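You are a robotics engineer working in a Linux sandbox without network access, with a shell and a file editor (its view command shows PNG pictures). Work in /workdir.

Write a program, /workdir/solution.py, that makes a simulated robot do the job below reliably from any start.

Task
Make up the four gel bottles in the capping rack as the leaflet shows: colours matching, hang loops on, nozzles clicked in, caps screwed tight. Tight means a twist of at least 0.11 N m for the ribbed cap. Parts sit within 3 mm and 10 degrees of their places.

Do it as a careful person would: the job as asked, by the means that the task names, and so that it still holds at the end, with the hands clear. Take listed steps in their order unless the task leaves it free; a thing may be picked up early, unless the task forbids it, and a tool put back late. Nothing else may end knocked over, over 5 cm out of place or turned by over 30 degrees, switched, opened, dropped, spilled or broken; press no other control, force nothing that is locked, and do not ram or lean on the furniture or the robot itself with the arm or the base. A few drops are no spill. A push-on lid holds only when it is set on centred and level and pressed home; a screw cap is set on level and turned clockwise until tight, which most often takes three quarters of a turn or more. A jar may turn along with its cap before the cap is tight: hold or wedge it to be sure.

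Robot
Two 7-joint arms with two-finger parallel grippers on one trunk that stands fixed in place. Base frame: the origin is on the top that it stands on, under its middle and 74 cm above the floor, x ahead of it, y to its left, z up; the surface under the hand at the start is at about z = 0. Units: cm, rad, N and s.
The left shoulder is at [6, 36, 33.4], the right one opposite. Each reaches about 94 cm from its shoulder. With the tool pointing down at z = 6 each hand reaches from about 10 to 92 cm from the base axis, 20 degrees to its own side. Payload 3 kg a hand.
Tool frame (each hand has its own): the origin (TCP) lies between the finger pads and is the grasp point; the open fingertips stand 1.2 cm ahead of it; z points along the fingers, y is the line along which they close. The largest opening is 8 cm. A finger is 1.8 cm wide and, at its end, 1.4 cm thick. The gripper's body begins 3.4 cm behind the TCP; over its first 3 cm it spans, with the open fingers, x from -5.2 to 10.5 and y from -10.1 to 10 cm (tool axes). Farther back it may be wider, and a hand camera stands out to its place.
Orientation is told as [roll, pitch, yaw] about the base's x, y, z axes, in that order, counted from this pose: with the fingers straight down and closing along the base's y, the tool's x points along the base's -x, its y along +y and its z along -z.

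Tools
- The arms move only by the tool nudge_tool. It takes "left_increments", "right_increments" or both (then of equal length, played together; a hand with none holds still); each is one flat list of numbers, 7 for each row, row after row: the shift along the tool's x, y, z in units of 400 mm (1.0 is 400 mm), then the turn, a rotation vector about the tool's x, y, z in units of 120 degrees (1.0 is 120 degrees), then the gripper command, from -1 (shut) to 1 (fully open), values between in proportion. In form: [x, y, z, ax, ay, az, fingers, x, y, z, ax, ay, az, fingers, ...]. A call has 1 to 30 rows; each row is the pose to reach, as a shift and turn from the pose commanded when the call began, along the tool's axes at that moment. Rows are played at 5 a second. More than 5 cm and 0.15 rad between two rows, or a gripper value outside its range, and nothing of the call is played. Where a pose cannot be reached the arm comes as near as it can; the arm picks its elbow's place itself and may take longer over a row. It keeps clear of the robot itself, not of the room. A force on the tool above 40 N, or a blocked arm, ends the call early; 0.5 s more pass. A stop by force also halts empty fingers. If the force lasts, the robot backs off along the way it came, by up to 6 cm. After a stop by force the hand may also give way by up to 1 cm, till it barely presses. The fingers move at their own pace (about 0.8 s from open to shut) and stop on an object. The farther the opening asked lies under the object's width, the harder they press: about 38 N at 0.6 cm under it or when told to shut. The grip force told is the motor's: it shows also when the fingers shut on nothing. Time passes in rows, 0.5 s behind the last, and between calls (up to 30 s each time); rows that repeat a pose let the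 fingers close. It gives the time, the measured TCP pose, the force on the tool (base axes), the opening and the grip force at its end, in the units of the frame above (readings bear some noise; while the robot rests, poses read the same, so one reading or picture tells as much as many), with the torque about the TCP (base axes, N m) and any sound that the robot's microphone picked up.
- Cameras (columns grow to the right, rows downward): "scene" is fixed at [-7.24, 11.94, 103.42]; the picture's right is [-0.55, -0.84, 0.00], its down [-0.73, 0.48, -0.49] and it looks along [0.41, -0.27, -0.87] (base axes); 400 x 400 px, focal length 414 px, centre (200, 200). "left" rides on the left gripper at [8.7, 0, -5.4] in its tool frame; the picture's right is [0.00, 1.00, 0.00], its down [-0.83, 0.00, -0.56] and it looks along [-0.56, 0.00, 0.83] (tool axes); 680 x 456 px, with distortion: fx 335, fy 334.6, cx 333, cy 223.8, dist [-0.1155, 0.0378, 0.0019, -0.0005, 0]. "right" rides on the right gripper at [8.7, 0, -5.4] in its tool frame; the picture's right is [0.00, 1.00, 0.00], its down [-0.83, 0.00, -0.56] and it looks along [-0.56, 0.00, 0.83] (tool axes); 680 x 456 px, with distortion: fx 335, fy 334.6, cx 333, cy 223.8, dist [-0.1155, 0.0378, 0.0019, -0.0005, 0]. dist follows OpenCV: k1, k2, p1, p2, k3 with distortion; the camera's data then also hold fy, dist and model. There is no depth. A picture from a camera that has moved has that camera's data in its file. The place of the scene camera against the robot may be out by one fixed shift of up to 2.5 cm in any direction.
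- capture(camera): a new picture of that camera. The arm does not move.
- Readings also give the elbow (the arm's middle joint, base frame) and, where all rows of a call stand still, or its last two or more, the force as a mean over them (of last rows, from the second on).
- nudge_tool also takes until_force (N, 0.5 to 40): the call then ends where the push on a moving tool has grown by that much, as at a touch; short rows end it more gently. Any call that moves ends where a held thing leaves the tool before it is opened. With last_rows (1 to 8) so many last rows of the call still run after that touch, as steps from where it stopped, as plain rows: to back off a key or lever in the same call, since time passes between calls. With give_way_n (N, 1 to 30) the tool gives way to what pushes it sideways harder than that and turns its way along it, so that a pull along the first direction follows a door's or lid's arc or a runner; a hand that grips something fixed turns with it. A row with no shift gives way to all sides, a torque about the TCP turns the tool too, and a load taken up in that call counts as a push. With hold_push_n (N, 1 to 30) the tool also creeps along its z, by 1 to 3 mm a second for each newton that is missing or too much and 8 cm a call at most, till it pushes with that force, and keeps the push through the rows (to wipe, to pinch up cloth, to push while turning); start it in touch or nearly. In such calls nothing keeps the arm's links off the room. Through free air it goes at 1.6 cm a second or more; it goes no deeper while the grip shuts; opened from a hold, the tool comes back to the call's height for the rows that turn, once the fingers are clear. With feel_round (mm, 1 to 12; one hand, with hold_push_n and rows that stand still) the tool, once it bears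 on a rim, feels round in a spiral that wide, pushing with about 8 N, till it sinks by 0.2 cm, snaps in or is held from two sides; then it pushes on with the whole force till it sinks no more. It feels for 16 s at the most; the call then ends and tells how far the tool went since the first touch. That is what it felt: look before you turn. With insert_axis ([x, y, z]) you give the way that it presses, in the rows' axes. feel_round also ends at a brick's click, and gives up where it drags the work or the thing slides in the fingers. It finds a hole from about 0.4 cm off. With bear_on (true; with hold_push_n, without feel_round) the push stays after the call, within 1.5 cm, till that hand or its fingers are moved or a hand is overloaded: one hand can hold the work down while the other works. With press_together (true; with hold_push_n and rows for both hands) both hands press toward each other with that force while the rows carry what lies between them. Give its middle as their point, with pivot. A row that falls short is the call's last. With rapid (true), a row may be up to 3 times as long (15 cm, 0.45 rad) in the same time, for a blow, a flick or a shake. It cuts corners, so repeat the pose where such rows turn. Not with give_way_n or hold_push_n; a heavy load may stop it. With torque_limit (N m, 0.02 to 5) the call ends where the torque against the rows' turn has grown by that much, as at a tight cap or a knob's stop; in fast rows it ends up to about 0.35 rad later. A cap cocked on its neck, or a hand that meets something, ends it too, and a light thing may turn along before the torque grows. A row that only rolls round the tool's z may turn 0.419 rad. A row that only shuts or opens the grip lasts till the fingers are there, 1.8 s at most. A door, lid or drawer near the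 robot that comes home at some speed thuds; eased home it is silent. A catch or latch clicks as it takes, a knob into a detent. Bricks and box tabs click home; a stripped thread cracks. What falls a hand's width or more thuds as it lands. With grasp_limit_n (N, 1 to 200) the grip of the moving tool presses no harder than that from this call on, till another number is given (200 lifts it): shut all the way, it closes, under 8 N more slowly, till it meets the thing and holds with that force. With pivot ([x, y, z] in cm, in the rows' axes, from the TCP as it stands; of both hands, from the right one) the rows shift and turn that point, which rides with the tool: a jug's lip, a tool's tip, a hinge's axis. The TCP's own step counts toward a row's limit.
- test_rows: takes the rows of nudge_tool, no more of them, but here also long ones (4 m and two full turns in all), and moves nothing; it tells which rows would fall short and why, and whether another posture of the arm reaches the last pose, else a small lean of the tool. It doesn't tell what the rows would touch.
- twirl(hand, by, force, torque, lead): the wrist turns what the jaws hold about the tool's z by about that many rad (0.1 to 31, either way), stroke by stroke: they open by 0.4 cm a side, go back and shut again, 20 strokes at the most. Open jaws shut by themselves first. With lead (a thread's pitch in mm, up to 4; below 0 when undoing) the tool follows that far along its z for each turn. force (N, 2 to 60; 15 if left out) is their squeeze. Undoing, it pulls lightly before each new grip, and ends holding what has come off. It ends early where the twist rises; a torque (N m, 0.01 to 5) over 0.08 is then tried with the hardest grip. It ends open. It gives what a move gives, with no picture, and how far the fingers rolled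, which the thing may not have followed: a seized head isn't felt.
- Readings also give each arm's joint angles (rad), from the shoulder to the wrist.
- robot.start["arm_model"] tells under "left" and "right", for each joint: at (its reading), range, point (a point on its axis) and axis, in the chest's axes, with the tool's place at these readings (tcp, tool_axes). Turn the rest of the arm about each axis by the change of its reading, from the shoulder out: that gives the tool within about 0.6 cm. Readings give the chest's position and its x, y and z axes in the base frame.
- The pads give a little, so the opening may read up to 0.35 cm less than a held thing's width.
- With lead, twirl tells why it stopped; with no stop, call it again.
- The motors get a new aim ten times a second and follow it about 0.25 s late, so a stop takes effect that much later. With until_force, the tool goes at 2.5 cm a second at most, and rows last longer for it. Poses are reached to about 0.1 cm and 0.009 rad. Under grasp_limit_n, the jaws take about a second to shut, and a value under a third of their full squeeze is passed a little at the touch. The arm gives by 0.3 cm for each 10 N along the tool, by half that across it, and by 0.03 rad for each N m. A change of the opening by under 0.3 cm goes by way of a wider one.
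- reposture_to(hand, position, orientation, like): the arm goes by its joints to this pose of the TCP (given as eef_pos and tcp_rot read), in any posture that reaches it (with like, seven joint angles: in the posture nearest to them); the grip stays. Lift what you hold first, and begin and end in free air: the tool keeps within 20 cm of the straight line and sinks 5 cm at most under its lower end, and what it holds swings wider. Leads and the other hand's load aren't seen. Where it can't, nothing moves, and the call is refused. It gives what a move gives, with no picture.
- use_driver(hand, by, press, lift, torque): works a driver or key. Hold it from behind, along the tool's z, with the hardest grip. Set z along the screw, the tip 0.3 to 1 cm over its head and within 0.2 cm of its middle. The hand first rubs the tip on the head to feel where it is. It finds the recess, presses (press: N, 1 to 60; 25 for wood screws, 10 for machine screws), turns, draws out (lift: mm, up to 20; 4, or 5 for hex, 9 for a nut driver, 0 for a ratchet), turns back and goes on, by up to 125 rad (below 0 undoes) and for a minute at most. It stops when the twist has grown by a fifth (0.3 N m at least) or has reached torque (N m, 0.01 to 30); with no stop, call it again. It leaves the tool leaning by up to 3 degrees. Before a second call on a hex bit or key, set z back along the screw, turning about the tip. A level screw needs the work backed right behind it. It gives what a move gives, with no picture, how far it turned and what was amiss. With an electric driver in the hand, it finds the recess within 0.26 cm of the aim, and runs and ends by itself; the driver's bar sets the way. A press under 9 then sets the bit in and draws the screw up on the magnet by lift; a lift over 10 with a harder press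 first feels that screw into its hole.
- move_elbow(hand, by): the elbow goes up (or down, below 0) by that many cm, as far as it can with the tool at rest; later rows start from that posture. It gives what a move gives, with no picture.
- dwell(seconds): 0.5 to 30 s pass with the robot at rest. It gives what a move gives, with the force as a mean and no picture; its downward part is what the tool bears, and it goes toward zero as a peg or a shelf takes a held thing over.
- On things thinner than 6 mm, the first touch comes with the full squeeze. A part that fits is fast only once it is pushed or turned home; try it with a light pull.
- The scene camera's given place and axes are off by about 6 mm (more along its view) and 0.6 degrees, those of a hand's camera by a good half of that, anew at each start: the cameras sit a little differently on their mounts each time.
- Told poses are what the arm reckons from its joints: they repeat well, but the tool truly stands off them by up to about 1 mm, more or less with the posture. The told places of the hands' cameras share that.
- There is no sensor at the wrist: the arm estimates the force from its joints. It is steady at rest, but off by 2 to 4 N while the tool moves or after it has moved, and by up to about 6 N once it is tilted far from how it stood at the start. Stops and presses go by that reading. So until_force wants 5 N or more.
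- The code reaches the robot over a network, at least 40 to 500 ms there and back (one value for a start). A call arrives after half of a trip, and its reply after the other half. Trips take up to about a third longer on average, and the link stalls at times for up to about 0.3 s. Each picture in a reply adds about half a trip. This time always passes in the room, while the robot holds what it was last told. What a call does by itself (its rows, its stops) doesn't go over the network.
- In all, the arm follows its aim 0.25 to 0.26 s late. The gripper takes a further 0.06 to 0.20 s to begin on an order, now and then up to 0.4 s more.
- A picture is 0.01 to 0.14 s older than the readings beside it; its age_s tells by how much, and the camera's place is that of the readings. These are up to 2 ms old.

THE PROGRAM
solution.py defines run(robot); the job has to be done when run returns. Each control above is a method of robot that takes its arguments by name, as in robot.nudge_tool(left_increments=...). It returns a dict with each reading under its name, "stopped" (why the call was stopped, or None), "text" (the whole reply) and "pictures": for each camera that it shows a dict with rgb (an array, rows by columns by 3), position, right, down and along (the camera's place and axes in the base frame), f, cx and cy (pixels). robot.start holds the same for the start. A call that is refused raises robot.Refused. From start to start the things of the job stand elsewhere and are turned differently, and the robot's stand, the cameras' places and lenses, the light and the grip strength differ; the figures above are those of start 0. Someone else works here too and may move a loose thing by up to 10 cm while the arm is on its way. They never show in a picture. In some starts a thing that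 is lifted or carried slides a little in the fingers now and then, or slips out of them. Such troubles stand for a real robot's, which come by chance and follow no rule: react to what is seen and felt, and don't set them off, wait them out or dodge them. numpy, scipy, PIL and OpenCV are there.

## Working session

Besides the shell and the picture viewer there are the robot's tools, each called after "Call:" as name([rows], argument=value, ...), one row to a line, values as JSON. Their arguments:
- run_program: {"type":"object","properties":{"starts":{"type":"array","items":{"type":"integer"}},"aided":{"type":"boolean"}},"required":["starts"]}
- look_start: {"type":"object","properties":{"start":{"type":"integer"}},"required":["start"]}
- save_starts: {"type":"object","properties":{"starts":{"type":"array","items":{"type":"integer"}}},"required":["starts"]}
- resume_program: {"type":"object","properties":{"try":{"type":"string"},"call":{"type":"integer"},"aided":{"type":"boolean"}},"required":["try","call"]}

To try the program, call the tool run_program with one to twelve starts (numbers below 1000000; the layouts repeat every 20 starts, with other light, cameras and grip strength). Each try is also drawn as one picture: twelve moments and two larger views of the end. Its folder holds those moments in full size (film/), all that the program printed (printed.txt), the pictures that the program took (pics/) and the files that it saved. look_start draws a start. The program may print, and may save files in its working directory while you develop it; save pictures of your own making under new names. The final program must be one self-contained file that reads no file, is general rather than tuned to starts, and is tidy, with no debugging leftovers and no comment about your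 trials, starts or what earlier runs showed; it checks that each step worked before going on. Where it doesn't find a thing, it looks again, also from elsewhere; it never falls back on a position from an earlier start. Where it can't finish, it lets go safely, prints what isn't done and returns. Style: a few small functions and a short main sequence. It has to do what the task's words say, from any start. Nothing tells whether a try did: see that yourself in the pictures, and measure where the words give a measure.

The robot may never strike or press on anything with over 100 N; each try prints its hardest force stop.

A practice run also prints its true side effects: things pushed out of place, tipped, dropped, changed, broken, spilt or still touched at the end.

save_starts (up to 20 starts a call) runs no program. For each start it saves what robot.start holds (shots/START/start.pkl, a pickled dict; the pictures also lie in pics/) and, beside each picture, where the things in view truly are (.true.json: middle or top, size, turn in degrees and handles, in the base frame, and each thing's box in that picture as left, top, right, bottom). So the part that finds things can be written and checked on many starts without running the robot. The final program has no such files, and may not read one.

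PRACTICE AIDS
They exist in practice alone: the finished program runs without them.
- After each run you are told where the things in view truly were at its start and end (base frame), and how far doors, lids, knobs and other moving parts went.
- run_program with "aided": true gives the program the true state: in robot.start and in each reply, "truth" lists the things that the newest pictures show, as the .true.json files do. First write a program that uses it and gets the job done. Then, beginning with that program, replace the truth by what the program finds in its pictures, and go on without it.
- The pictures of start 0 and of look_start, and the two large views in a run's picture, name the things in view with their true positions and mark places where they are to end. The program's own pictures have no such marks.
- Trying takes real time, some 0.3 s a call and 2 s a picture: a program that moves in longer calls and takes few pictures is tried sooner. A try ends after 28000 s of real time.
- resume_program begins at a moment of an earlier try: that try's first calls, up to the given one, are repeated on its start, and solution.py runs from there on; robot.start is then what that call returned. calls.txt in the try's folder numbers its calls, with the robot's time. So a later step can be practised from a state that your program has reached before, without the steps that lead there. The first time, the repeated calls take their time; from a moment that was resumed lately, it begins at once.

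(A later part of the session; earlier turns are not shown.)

Call:
run_program(starts=[110,111,112,113,114,115,116,117,118,119,129,133], aided=true)

```text
start 110: the program ran to its end; ended at 952 s after 402 calls; force stops 0; side effects: none; picture: runs/048_start110/film.png
truly, at the start (base frame, cm): open mint bottle middle [35.8, 15.2, 4.0], turned -1.0 degrees; hang loop middle [30.7, -29.1, 1.6], turned 0.0 degrees; open lemon bottle middle [24.4, 33.3, 4.0], turned 45.0 degrees; hang loop middle [37.2, -29.1, 1.6], turned 0.0 degrees; open rose bottle middle [21.7, -5.2, 4.0], turned 14.0 degrees; hang loop middle [36.2, -22.1, 1.6], turned 0.0 degrees; open lavender bottle middle [41.7, 31.3, 4.0], turned -79.0 degrees; hang loop middle [29.7, -22.1, 1.6], turned 0.0 degrees; dropper nozzle middle [50.7, 15.3, 1.6], turned -129.0 degrees; ribbed cap middle [46.7, -21.5, 2.1], turned -108.0 degrees; dropper nozzle middle [20.9, 25.3, 1.6], turned 51.0 degrees; ribbed cap middle [30.5, 19.8, 2.1], turned 129.0 degrees; dropper nozzle middle [41.1, -22.6, 1.6], turned -47.0 degrees; ribbed cap middle [45.3, -5.9, 2.1], turned 2.0 degrees; dropper nozzle middle [23.3, -9.6, 1.6], turned -95.0 degrees; ribbed cap middle [22.2, 15.4, 2.1], turned 96.0 degrees
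truly, at the end (base frame, cm): open mint bottle middle [30.4, 8.3, 4.8], turned 85.0 degrees; hang loop middle [31.1, 8.3, 6.8], turned -1.0 degrees; open lemon bottle middle [30.4, 1.7, 4.8], turned 85.0 degrees; hang loop middle [31.2, 1.7, 6.8], turned -3.0 degrees; open rose bottle middle [30.4, -4.9, 4.8], turned -96.0 degrees; hang loop middle [31.1, -4.8, 6.8], turned 1.0 degrees; open lavender bottle middle [30.4, -11.5, 4.8], turned -95.0 degrees; hang loop middle [31.1, -11.5, 6.8], turned 0.0 degrees; ribbed cap middle [30.4, 8.3, 8.4], turned 59.0 degrees; ribbed cap middle [30.4, 1.7, 8.4], turned -109.0 degrees; ribbed cap middle [30.4, -4.9, 8.4], turned 169.0 degrees; dropper nozzle middle [30.4, -11.5, 8.6], turned 43.0 degrees; ribbed cap middle [30.4, -11.5, 8.4], turned -94.0 degrees
Trouble with the yellow hang loop: the yellow hang loop has tipped in the fingers
Not done: nothing

start 111: the program ran to its end; ended at 841 s after 376 calls; force stops 0; side effects: none; picture: runs/048_start111/film.png
truly, at the start (base frame, cm): open mint bottle middle [15.0, 24.4, 4.0], turned -23.0 degrees; hang loop middle [25.7, -29.1, 1.6], turned 0.0 degrees; open lemon bottle middle [35.3, 21.1, 4.0], turned -172.0 degrees; hang loop middle [32.2, -29.1, 1.6], turned 0.0 degrees; open rose bottle middle [17.4, 12.4, 4.0], turned -4.0 degrees; hang loop middle [31.2, -22.1, 1.6], turned 0.0 degrees; open lavender bottle middle [41.7, 26.0, 4.0], turned -10.0 degrees; hang loop middle [24.7, -22.1, 1.6], turned 0.0 degrees; ribbed cap middle [46.3, -8.5, 2.1], turned 103.0 degrees; ribbed cap middle [34.6, -34.1, 2.1], turned -27.0 degrees; ribbed cap middle [19.3, -28.9, 2.1], turned 170.0 degrees; ribbed cap middle [42.0, -24.5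, 2.1], turned -51.0 degrees; bottling leaflet middle [58.9, -1.6, 13.3], turned -90.0 degrees; black work mat middle [30.9, -1.6, 1.0], turned -90.0 degrees; capping rack middle [25.4, -1.6, 1.9], turned -90.0 degrees
truly, at the end (base frame, cm): open mint bottle middle [25.4, 8.3, 4.8], turned 84.0 degrees; hang loop middle [26.1, 8.3, 6.8], turned -4.0 degrees; open lemon bottle middle [25.4, 1.7, 4.8], turned -93.0 degrees; hang loop middle [26.1, 1.8, 6.8], turned 1.0 degrees; open rose bottle middle [25.4, -4.9, 4.8], turned 86.0 degrees; hang loop middle [26.1, -4.9, 6.8], turned 1.0 degrees; open lavender bottle middle [25.4, -11.5, 4.8], turned -95.0 degrees; hang loop middle [26.1, -11.4, 6.8], turned 1.0 degrees; ribbed cap middle [25.4, 8.3, 8.4], turned -93.0 degrees; ribbed cap middle [25.4, 1.7, 8.4], turned 143.0 degrees; ribbed cap middle [25.4, -4.9, 8.4], turned -8.0 degrees; ribbed cap middle [25.4, -11.5, 8.4], turned 115.0 degrees
Not done: nothing

start 112: the program ran to its end; ended at 1007 s after 412 calls; force stops 0; side effects: none; picture: runs/048_start112/film.png
truly, at the start (base frame, cm): open mint bottle middle [41.0, 30.8, 4.0], turned -41.0 degrees; hang loop middle [25.7, -29.1, 1.6], turned 0.0 degrees; open lemon bottle middle [40.2, 4.0, 4.0], turned -153.0 degrees; hang loop middle [32.2, -29.1, 1.6], turned 0.0 degrees; open rose bottle middle [17.4, 10.7, 4.0], turned 65.0 degrees; hang loop middle [31.2, -22.1, 1.6], turned 0.0 degrees; open lavender bottle middle [24.5, 30.0, 4.0], turned -87.0 degrees; hang loop middle [24.7, -22.1, 1.6], turned 0.0 degrees; dropper nozzle middle [42.6, -30.7, 1.6], turned -7.0 degrees; ribbed cap middle [45.8, -0.1, 2.1], turned -134.0 degrees; dropper nozzle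 middle [31.6, -1.5, 1.6], turned -104.0 degrees; ribbed cap middle [42.4, 12.3, 2.1], turned 123.0 degrees; dropper nozzle middle [14.1, -1.9, 1.6], turned 92.0 degrees; ribbed cap middle [18.5, -0.1, 2.1], turned 133.0 degrees; dropper nozzle middle [29.5, 19.8, 1.6], turned 38.0 degrees; ribbed cap middle [32.6, 5.5, 2.1], turned 143.0 degrees
truly, at the end (base frame, cm): open mint bottle middle [25.4, 8.3, 4.8], turned -94.0 degrees; hang loop middle [26.2, 8.2, 6.8], turned -3.0 degrees; open lemon bottle middle [25.4, 1.7, 4.8], turned -95.0 degrees; hang loop middle [26.1, 1.6, 6.8], turned -2.0 degrees; open rose bottle middle [25.4, -4.9, 4.8], turned 85.0 degrees; hang loop middle [26.2, -5.0, 6.8], turned -1.0 degrees; open lavender bottle middle [25.4, -11.5, 4.8], turned -94.0 degrees; hang loop middle [26.1, -11.6, 6.8], turned -2.0 degrees; ribbed cap middle [25.4, 8.3, 8.4], turned 32.0 degrees; ribbed cap middle [25.4, 1.7, 8.4], turned -72.0 degrees; dropper nozzle middle [25.4, -4.9, 8.6], turned -122.0 degrees; ribbed cap middle [25.4, -4.9, 8.4], turned 135.0 degrees; ribbed cap middle [25.4, -11.5, 8.4], turned 127.0 degrees
Not done: nothing

start 113: the program ran to its end; ended at 1971 s after 696 calls; force stops 0; side effects: none; picture: runs/048_start113/film.png
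truly, at the start (base frame, cm): open mint bottle middle [20.0, 10.0, 4.0], turned 92.0 degrees; hang loop middle [30.7, -34.1, 1.6], turned 0.0 degrees; open lemon bottle middle [27.9, 28.6, 4.0], turned -32.0 degrees; hang loop middle [37.2, -34.1, 1.6], turned 0.0 degrees; open rose bottle middle [20.1, -5.6, 4.0], turned 28.0 degrees; hang loop middle [36.2, -27.1, 1.6], turned 0.0 degrees; open lavender bottle middle [41.3, 3.0, 4.0], turned -20.0 degrees; hang loop middle [29.7, -27.1, 1.6], turned 0.0 degrees; dropper nozzle middle [46.3, -38.0, 1.6], turned 62.0 degrees; ribbed cap middle [37.5, -23.1, 2.1], turned 18.0 degrees; dropper nozzle middle [45.1, 11.3, 1.6], turned 46.0 degrees; ribbed cap middle [22.5, -13.0, 2.1], turned -92.0 degrees; dropper nozzle middle [41.3, 12.8, 1.6], turned 52.0 degrees; ribbed cap middle [40.0, -13.9, 2.1], turned 41.0 degrees; dropper nozzle middle [40.7, 30.2, 1.6], turned 39.0 degrees; ribbed cap middle [23.9, -27.5, 2.1], turned 91.0 degrees
truly, at the end (base frame, cm): open mint bottle middle [30.4, 3.3, 4.8], turned 86.0 degrees; hang loop middle [31.1, 3.3, 6.8], turned -1.0 degrees; open lemon bottle middle [30.4, -3.3, 4.8], turned 87.0 degrees; hang loop middle [31.2, -3.2, 6.8], turned 2.0 degrees; open rose bottle middle [30.4, -9.9, 4.8], turned -95.0 degrees; hang loop middle [31.1, -10.0, 6.8], turned -4.0 degrees; open lavender bottle middle [30.4, -16.5, 4.8], turned -96.0 degrees; hang loop middle [31.2, -16.6, 6.8], turned 0.0 degrees; ribbed cap middle [30.4, 3.3, 8.4], turned 81.0 degrees; ribbed cap middle [30.4, -3.3, 8.4], turned 79.0 degrees; ribbed cap middle [30.4, -9.9, 8.4], turned 60.0 degrees; ribbed cap middle [30.4, -16.5, 8.4], turned -12.0 degrees
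Trouble with the pink hang loop: the fingers did not close on the pink hang loop
Trouble with the pink hang loop: the fingers did not close on the pink hang loop
Trouble with the pink hang loop: the fingers did not close on the pink hang loop
Trouble with the pink hang loop: the fingers did not close on the pink hang loop
Trouble with the pink hang loop: the fingers did not close on the pink hang loop
Trouble with the pink hang loop: the fingers did not close on the pink hang loop
Not done: nothing

start 114: the program ran to its end; ended at 945 s after 380 calls; force stops 0; side effects: none; picture: runs/048_start114/film.png
truly, at the start (base frame, cm): open mint bottle middle [48.0, 5.4, 4.0], turned -44.0 degrees; hang loop middle [30.7, -24.1, 1.6], turned 0.0 degrees; open lemon bottle middle [50.6, 24.8, 4.0], turned 32.0 degrees; hang loop middle [37.2, -24.1, 1.6], turned 0.0 degrees; open rose bottle middle [29.2, 38.7, 4.0], turned -92.0 degrees; hang loop middle [36.2, -17.1, 1.6], turned 0.0 degrees; open lavender bottle middle [20.9, 7.7, 4.0], turned -168.0 degrees; hang loop middle [29.7, -17.1, 1.6], turned 0.0 degrees; dropper nozzle middle [19.2, 12.4, 1.6], turned -76.0 degrees; ribbed cap middle [50.6, -4.3, 2.1], turned 133.0 degrees; dropper nozzle middle [45.5, -10.5, 1.6], turned -9.0 degrees; ribbed cap middle [40.3, -28.6, 2.1], turned -154.0 degrees; dropper nozzle middle [47.1, -14.2, 1.6], turned -30.0 degrees; ribbed cap middle [33.5, -30.2, 2.1], turned -57.0 degrees; dropper nozzle middle [48.5, 12.5, 1.6], turned 87.0 degrees; ribbed cap middle [47.9, 18.8, 2.1], turned -63.0 degrees
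truly, at the end (base frame, cm): open mint bottle middle [30.4, 13.3, 4.8], turned -95.0 degrees; hang loop middle [31.2, 13.4, 6.8], turned 0.0 degrees; open lemon bottle middle [30.4, 6.7, 4.8], turned 86.0 degrees; hang loop middle [31.2, 6.7, 6.8], turned 3.0 degrees; open rose bottle middle [30.4, 0.1, 4.8], turned -93.0 degrees; hang loop middle [31.2, 0.1, 6.8], turned -1.0 degrees; open lavender bottle middle [30.4, -6.5, 4.8], turned -94.0 degrees; hang loop middle [31.1, -6.5, 6.8], turned 1.0 degrees; ribbed cap middle [30.4, 13.3, 8.4], turned -63.0 degrees; ribbed cap middle [30.4, 6.7, 8.4], turned 14.0 degrees; ribbed cap middle [30.4, 0.1, 8.4], turned 110.0 degrees; ribbed cap middle [30.4, -6.5, 8.4], turned 103.0 degrees
Not done: nothing

start 115: the program ran to its end; ended at 740 s after 364 calls; force stops 0; side effects: none; picture: runs/048_start115/film.png
truly, at the start (base frame, cm): open mint bottle middle [21.8, 14.8, 4.0], turned 32.0 degrees; hang loop middle [30.7, -14.1, 1.6], turned 0.0 degrees; open lemon bottle middle [39.5, 44.0, 4.0], turned -60.0 degrees; hang loop middle [37.2, -14.1, 1.6], turned 0.0 degrees; open rose bottle middle [33.9, 32.9, 4.0], turned 111.0 degrees; hang loop middle [36.2, -7.1, 1.6], turned 0.0 degrees; open lavender bottle middle [51.3, 19.4, 4.0], turned 83.0 degrees; hang loop middle [29.7, -7.1, 1.6], turned 0.0 degrees; dropper nozzle middle [48.0, 25.1, 1.6], turned 75.0 degrees; ribbed cap middle [21.2, 0.6, 2.1], turned 81.0 degrees; dropper nozzle middle [41.8, 15.7, 1.6], turned -134.0 degrees; ribbed cap middle [48.4, -6.8, 2.1], turned 54.0 degrees; dropper nozzle middle [46.8, 11.9, 1.6], turned 84.0 degrees; ribbed cap middle [39.7, 8.6, 2.1], turned 62.0 degrees;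 dropper nozzle middle [24.7, 45.9, 1.6], turned -123.0 degrees; ribbed cap middle [21.3, 25.6, 2.1], turned -115.0 degrees
truly, at the end (base frame, cm): open mint bottle middle [30.5, 23.3, 4.8], turned 87.0 degrees; hang loop middle [31.3, 23.3, 6.8], turned 3.0 degrees; open lemon bottle middle [30.4, 16.7, 4.8], turned -93.0 degrees; hang loop middle [31.2, 16.6, 6.8], turned -3.0 degrees; open rose bottle middle [30.4, 10.1, 4.8], turned 87.0 degrees; hang loop middle [31.1, 10.0, 6.8], turned -2.0 degrees; open lavender bottle middle [30.4, 3.5, 4.8], turned 87.0 degrees; hang loop middle [31.1, 3.5, 6.8], turned 1.0 degrees; ribbed cap middle [30.5, 23.3, 8.4], turned -109.0 degrees; dropper nozzle middle [30.4, 16.7, 8.6], turned -108.0 degrees; ribbed cap middle [30.4, 16.7, 8.4], turned -138.0 degrees; dropper nozzle middle [30.4, 10.1, 8.7], turned 144.0 degrees; ribbed cap middle [30.4, 10.1, 8.4], turned 62.0 degrees; dropper nozzle middle [30.4, 3.5, 8.7], turned -127.0 degrees; ribbed cap middle [30.4, 3.5, 8.4], turned -67.0 degrees
Not done: nothing

start 116: the program ran to its end; ended at 968 s after 394 calls; force stops 0; side effects: none; picture: runs/048_start116/film.png
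truly, at the start (base frame, cm): open mint bottle middle [29.9, 15.3, 4.0], turned -35.0 degrees; hang loop middle [30.7, -34.1, 1.6], turned 0.0 degrees; open lemon bottle middle [41.7, 25.1, 4.0], turned 106.0 degrees; hang loop middle [37.2, -34.1, 1.6], turned 0.0 degrees; open rose bottle middle [46.3, 16.3, 4.0], turned 105.0 degrees; hang loop middle [36.2, -27.1, 1.6], turned 0.0 degrees; open lavender bottle middle [23.3, 25.2, 4.0], turned 15.0 degrees; hang loop middle [29.7, -27.1, 1.6], turned 0.0 degrees; dropper nozzle middle [21.4, 15.7, 1.6], turned 78.0 degrees; ribbed cap middle [48.8, -10.5, 2.1], turned 73.0 degrees; dropper nozzle middle [43.6, -3.3, 1.6], turned 127.0 degrees; ribbed cap middle [23.6, 5.7, 2.1], turned -89.0 degrees; dropper nozzle middle [42.5, -19.9, 1.6], turned 177.0 degrees; ribbed cap middle [24.7, -40.4, 2.1], turned 48.0 degrees; dropper nozzle middle [41.5, -11.7, 1.6], turned 64.0 degrees; ribbed cap middle [47.9, -4.1, 2.1], turned -80.0 degrees
truly, at the end (base frame, cm): open mint bottle middle [30.4, 3.3, 4.8], turned -93.0 degrees; hang loop middle [31.2, 3.3, 6.8], turned 1.0 degrees; open lemon bottle middle [30.4, -3.3, 4.8], turned 85.0 degrees; hang loop middle [31.1, -3.4, 6.8], turned -3.0 degrees; open rose bottle middle [30.4, -9.9, 4.8], turned 85.0 degrees; hang loop middle [31.2, -10.0, 6.8], turned -5.0 degrees; open lavender bottle middle [30.4, -16.5, 4.8], turned -94.0 degrees; hang loop middle [31.1, -16.5, 6.8], turned 1.0 degrees; ribbed cap middle [30.4, 3.3, 8.4], turned -149.0 degrees; ribbed cap middle [30.4, -3.3, 8.4], turned 87.0 degrees; ribbed cap middle [30.4, -9.9, 8.4], turned -164.0 degrees; ribbed cap middle [30.4, -16.5, 8.4], turned 84.0 degrees
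Trouble with the green bottle: stopped in row 5 (right hand): the held thing left the tool; the commanded pose is now the measured one
Not done: nothing

start 117: the program ran to its end; ended at 845 s after 411 calls; force stops 0; side effects: none; picture: runs/048_start117/film.png
truly, at the start (base frame, cm): open mint bottle middle [43.3, 13.6, 4.0], turned 146.0 degrees; hang loop middle [30.7, -24.1, 1.6], turned 0.0 degrees; open lemon bottle middle [31.6, 34.6, 4.0], turned 174.0 degrees; hang loop middle [37.2, -24.1, 1.6], turned 0.0 degrees; open rose bottle middle [19.0, -1.9, 4.0], turned -3.0 degrees; hang loop middle [36.2, -17.1, 1.6], turned 0.0 degrees; open lavender bottle middle [21.0, 9.2, 4.0], turned 3.0 degrees; hang loop middle [29.7, -17.1, 1.6], turned 0.0 degrees; dropper nozzle middle [47.5, -26.3, 1.6], turned 131.0 degrees; ribbed cap middle [51.2, 0.1, 2.1], turned -101.0 degrees; dropper nozzle middle [45.2, 33.6, 1.6], turned -24.0 degrees; ribbed cap middle [33.2, 26.5, 2.1], turned -167.0 degrees; dropper nozzle middle [30.6, -12.6, 1.6], turned 61.0 degrees; ribbed cap middle [38.2, 1.2, 2.1], turned 65.0 degrees; dropper nozzle middle [23.1, 30.4, 1.6], turned -129.0 degrees; ribbed cap middle [47.8, -7.2, 2.1], turned 115.0 degrees
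truly, at the end (base frame, cm): open mint bottle middle [30.4, 13.3, 4.8], turned 86.0 degrees; hang loop middle [31.1, 13.3, 6.8], turned -1.0 degrees; open lemon bottle middle [30.4, 6.7, 4.8], turned -93.0 degrees; hang loop middle [31.2, 6.6, 6.8], turned 0.0 degrees; open rose bottle middle [30.4, 0.1, 4.8], turned 85.0 degrees; hang loop middle [31.1, 0.0, 6.8], turned -4.0 degrees; open lavender bottle middle [30.4, -6.5, 4.8], turned 87.0 degrees; hang loop middle [31.1, -6.6, 6.8], turned -3.0 degrees; dropper nozzle middle [30.4, 13.3, 8.6], turned -49.0 degrees; ribbed cap middle [30.4, 13.3, 8.4], turned 67.0 degrees; dropper nozzle middle [30.4, 6.7, 8.6], turned -21.0 degrees; ribbed cap middle [30.4, 6.7, 8.4], turned -1.0 degrees; dropper nozzle middle [30.4, 0.1, 8.6], turned 145.0 degrees; ribbed cap middle [30.4, 0.1, 8.4], turned 50.0 degrees; ribbed cap middle [30.4, -6.5, 8.4], turned -77.0 degrees
Not done: nothing

start 118: the program ran to its end; ended at 1348 s after 598 calls; force stops 0; side effects: none; picture: runs/048_start118/film.png
truly, at the start (base frame, cm): open mint bottle middle [43.5, 20.1, 4.0], turned -103.0 degrees; hang loop middle [25.7, -24.1, 1.6], turned 0.0 degrees; open lemon bottle middle [36.1, 30.9, 4.0], turned -109.0 degrees; hang loop middle [32.2, -24.1, 1.6], turned 0.0 degrees; open rose bottle middle [43.7, 4.1, 4.0], turned 117.0 degrees; hang loop middle [31.2, -17.1, 1.6], turned 0.0 degrees; open lavender bottle middle [29.8, 36.5, 4.0], turned -94.0 degrees; hang loop middle [24.7, -17.1, 1.6], turned 0.0 degrees; dropper nozzle middle [24.5, -13.2, 1.6], turned 154.0 degrees; ribbed cap middle [36.6, 7.9, 2.1], turned 75.0 degrees; dropper nozzle middle [25.7, 24.1, 1.6], turned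 127.0 degrees; ribbed cap middle [18.0, -0.6, 2.1], turned 153.0 degrees; dropper nozzle middle [43.9, 11.3, 1.6], turned 61.0 degrees; ribbed cap middle [43.8, -21.3, 2.1], turned 17.0 degrees; dropper nozzle middle [35.5, 24.1, 1.6], turned 38.0 degrees; ribbed cap middle [44.4, -2.3, 2.1], turned -13.0 degrees
truly, at the end (base frame, cm): open mint bottle middle [25.4, 13.3, 4.8], turned -96.0 degrees; hang loop middle [26.2, 13.4, 6.8], turned -2.0 degrees; open lemon bottle middle [25.4, 6.7, 4.8], turned -94.0 degrees; hang loop middle [26.1, 6.7, 6.8], turned -1.0 degrees; open rose bottle middle [25.4, 0.1, 4.8], turned 86.0 degrees; hang loop middle [26.2, 0.1, 6.8], turned -2.0 degrees; open lavender bottle middle [25.4, -6.5, 4.8], turned -94.0 degrees; hang loop middle [26.1, -6.5, 6.8], turned -1.0 degrees; ribbed cap middle [25.4, 13.3, 8.4], turned 93.0 degrees; ribbed cap middle [25.4, 6.7, 8.4], turned -55.0 degrees; ribbed cap middle [25.4, 0.1, 8.4], turned 179.0 degrees; ribbed cap middle [25.4, -6.5, 8.4], turned 152.0 degrees
Trouble with the yellow hang loop: stopped in row 5 (left hand): the held thing left the tool; the commanded pose is now the measured one
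Trouble with the pink nozzle: stopped (right hand): the held thing left the tool; the commanded pose is now the measured one
Trouble with the pink nozzle: stopped (right hand): the held thing left the tool; the commanded pose is now the measured one
Trouble with the green nozzle: stopped in row 3 (left hand): the held thing left the tool; the commanded pose is now the measured one
Trouble with the pink nozzle: stopped (left hand): the held thing left the tool; the commanded pose is now the measured one
Not done: nothing

start 119: the program ran to its end; ended at 1914 s after 590 calls; force stops 0; side effects: none; picture: runs/048_start119/film.png
truly, at the start (base frame, cm): open mint bottle middle [15.4, 4.5, 4.0], turned 75.0 degrees; hang loop middle [25.7, -19.1, 1.6], turned 0.0 degrees; open lemon bottle middle [41.1, 39.4, 4.0], turned 166.0 degrees; hang loop middle [32.2, -19.1, 1.6], turned 0.0 degrees; open rose bottle middle [26.1, 45.8, 4.0], turned 125.0 degrees; hang loop middle [31.2, -12.1, 1.6], turned 0.0 degrees; open lavender bottle middle [22.9, 33.7, 4.0], turned -20.0 degrees; hang loop middle [24.7, -12.1, 1.6], turned 0.0 degrees; ribbed cap middle [36.5, -24.3, 2.1], turned -164.0 degrees; dropper nozzle middle [22.5, 41.3, 1.6], turned 153.0 degrees; ribbed cap middle [40.3, 14.4, 2.1], turned 85.0 degrees; dropper nozzle middle [33.4, 18.1, 1.6], turned -112.0 degrees; ribbed cap middle [21.7, -26.2, 2.1], turned -127.0 degrees; ribbed cap middle [42.0, 8.9, 2.1], turned 12.0 degrees; bottling leaflet middle [59.8, 11.1, 13.3], turned -91.0 degrees
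truly, at the end (base frame, cm): open mint bottle middle [25.4, 18.3, 4.8], turned 89.0 degrees; hang loop middle [26.1, 18.3, 6.8], turned 4.0 degrees; open lemon bottle middle [25.4, 11.7, 4.8], turned 88.0 degrees; hang loop middle [26.2, 11.7, 6.8], turned 3.0 degrees; open rose bottle middle [25.4, 5.1, 4.8], turned 90.0 degrees; hang loop middle [26.1, 5.1, 6.8], turned 1.0 degrees; open lavender bottle middle [25.4, -1.5, 4.8], turned -90.0 degrees; hang loop middle [26.1, -1.5, 6.8], turned 3.0 degrees; dropper nozzle middle [45.8, 13.4, 1.6], turned 146.0 degrees; ribbed cap middle [36.5, -24.3, 2.1], turned -164.0 degrees; dropper nozzle middle [22.5, 41.3, 1.6], turned 153.0 degrees; ribbed cap middle [40.3, 14.4, 2.1], turned 85.0 degrees; dropper nozzle middle [33.4, 18.1, 1.6], turned -112.0 degrees; ribbed cap middle [21.7, -26.2, 2.1], turned -127.0 degrees; dropper nozzle middle [25.4, 27.4, 1.6], turned 56.0 degrees; ribbed cap middle [42.0, 8.9, 2.1], turned 12.0 degrees
Trouble with the green hang loop: the left arm has no clear way to [25.4 18.3 12.5]
Trouble with the green hang loop: the left arm has no clear way to [25.4 18.3 12.5]
Trouble with the green hang loop: the left arm has no clear way to [25.4 18.3 12.5]
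Trouble with the green hang loop: the left arm has no clear way to [25.4 18.3 12.5]
Trouble with the green hang loop: the left arm has no clear way to [25.4 18.3 12.5]
Trouble with the green hang loop: the left arm has no clear way to [25.4 18.3 12.5]
Trouble with the green hang loop: the left arm has no clear way to [25.4 18.3 12.5]
Trouble with the green hang loop: the left arm has no clear way to [25.4 18.3 12.5]
Trouble with the green hang loop: the left arm has no clear way to [25.4 18.3 12.5]
Trouble with the green hang loop: the left arm has no clear way to [25.4 18.3 12.5]
Giving up: not every hang loop is in its place
Not done: green hang loop, green nozzle, yellow nozzle, pink nozzle, purple nozzle, green cap, yellow cap, pink cap, purple cap

start 129: the program ran to its end; ended at 842 s after 381 calls; force stops 0; side effects: none; picture: runs/048_start129/film.png
truly, at the start (base frame, cm): open mint bottle middle [20.6, 21.4, 4.0], turned 104.0 degrees; hang loop middle [30.7, -34.1, 1.6], turned 0.0 degrees; open lemon bottle middle [27.1, 17.2, 4.0], turned -83.0 degrees; hang loop middle [37.2, -34.1, 1.6], turned 0.0 degrees; open rose bottle middle [21.6, -0.3, 4.0], turned -10.0 degrees; hang loop middle [36.2, -27.1, 1.6], turned 0.0 degrees; open lavender bottle middle [44.8, 23.9, 4.0], turned -142.0 degrees; hang loop middle [29.7, -27.1, 1.6], turned 0.0 degrees; dropper nozzle middle [31.7, 18.4, 1.6], turned 18.0 degrees; ribbed cap middle [45.0, -38.9, 2.1], turned 73.0 degrees; dropper nozzle middle [50.5, 14.0, 1.6], turned -164.0 degrees; ribbed cap middle [24.2, -35.9, 2.1], turned 137.0 degrees; dropper nozzle middle [19.3, 14.0, 1.6], turned 135.0 degrees; ribbed cap middle [49.3, -21.2, 2.1], turned 41.0 degrees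; dropper nozzle middle [47.2, 7.7, 1.6], turned 141.0 degrees; ribbed cap middle [37.7, -39.0, 2.1], turned 116.0 degrees
truly, at the end (base frame, cm): open mint bottle middle [30.4, 3.3, 4.8], turned 84.0 degrees; hang loop middle [31.2, 3.3, 6.8], turned -4.0 degrees; open lemon bottle middle [30.4, -3.3, 4.8], turned -93.0 degrees; hang loop middle [31.1, -3.3, 6.8], turned 1.0 degrees; open rose bottle middle [30.4, -9.9, 4.8], turned 87.0 degrees; hang loop middle [31.1, -9.9, 6.8], turned 5.0 degrees; open lavender bottle middle [30.4, -16.5, 4.8], turned 85.0 degrees; hang loop middle [31.1, -16.5, 6.8], turned 1.0 degrees; ribbed cap middle [30.4, 3.3, 8.4], turned -122.0 degrees; ribbed cap middle [30.4, -3.3, 8.4], turned 139.0 degrees; ribbed cap middle [30.4, -9.9, 8.4], turned 31.0 degrees; ribbed cap middle [30.4, -16.5, 8.4], turned 176.0 degrees
Not done: nothing

start 133: the program ran to its end; ended at 928 s after 406 calls; force stops 0; side effects: none; picture: runs/048_start133/film.png
truly, at the start (base frame, cm): open mint bottle middle [20.0, 10.0, 4.0], turned 93.0 degrees; hang loop middle [30.7, -34.1, 1.6], turned 0.0 degrees; open lemon bottle middle [27.9, 28.6, 4.0], turned -32.0 degrees; hang loop middle [37.2, -34.1, 1.6], turned 0.0 degrees; open rose bottle middle [20.1, -5.6, 4.0], turned 28.0 degrees; hang loop middle [36.2, -27.1, 1.6], turned 0.0 degrees; open lavender bottle middle [41.3, 3.0, 4.0], turned -20.0 degrees; hang loop middle [29.7, -27.1, 1.6], turned 0.0 degrees; dropper nozzle middle [46.3, -38.0, 1.6], turned 62.0 degrees; ribbed cap middle [37.5, -23.1, 2.1], turned 18.0 degrees; ribbed cap middle [22.5, -13.0, 2.1], turned -92.0 degrees; dropper nozzle middle [41.3, 12.8, 1.6], turned 52.0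 degrees; ribbed cap middle [40.0, -13.9, 2.1], turned 41.0 degrees; dropper nozzle middle [40.7, 30.2, 1.6], turned 39.0 degrees; ribbed cap middle [23.9, -27.5, 2.1], turned 91.0 degrees; bottling leaflet middle [63.9, -6.6, 13.3], turned -90.0 degrees
truly, at the end (base frame, cm): open mint bottle middle [30.4, 3.3, 4.8], turned 86.0 degrees; hang loop middle [31.1, 3.3, 6.8], turned -3.0 degrees; open lemon bottle middle [30.4, -3.3, 4.8], turned 87.0 degrees; hang loop middle [31.2, -3.4, 6.8], turned -3.0 degrees; open rose bottle middle [30.4, -9.9, 4.8], turned -94.0 degrees; hang loop middle [31.1, -9.9, 6.8], turned -3.0 degrees; open lavender bottle middle [30.4, -16.5, 4.8], turned -93.0 degrees; hang loop middle [31.1, -16.5, 6.8], turned 2.0 degrees; ribbed cap middle [30.4, 3.3, 8.4], turned 78.0 degrees; ribbed cap middle [30.4, -3.3, 8.4], turned 74.0 degrees; ribbed cap middle [30.4, -9.9, 8.4], turned 57.0 degrees; ribbed cap middle [30.4, -16.5, 8.4], turned 166.0 degrees
Not done: nothing
```

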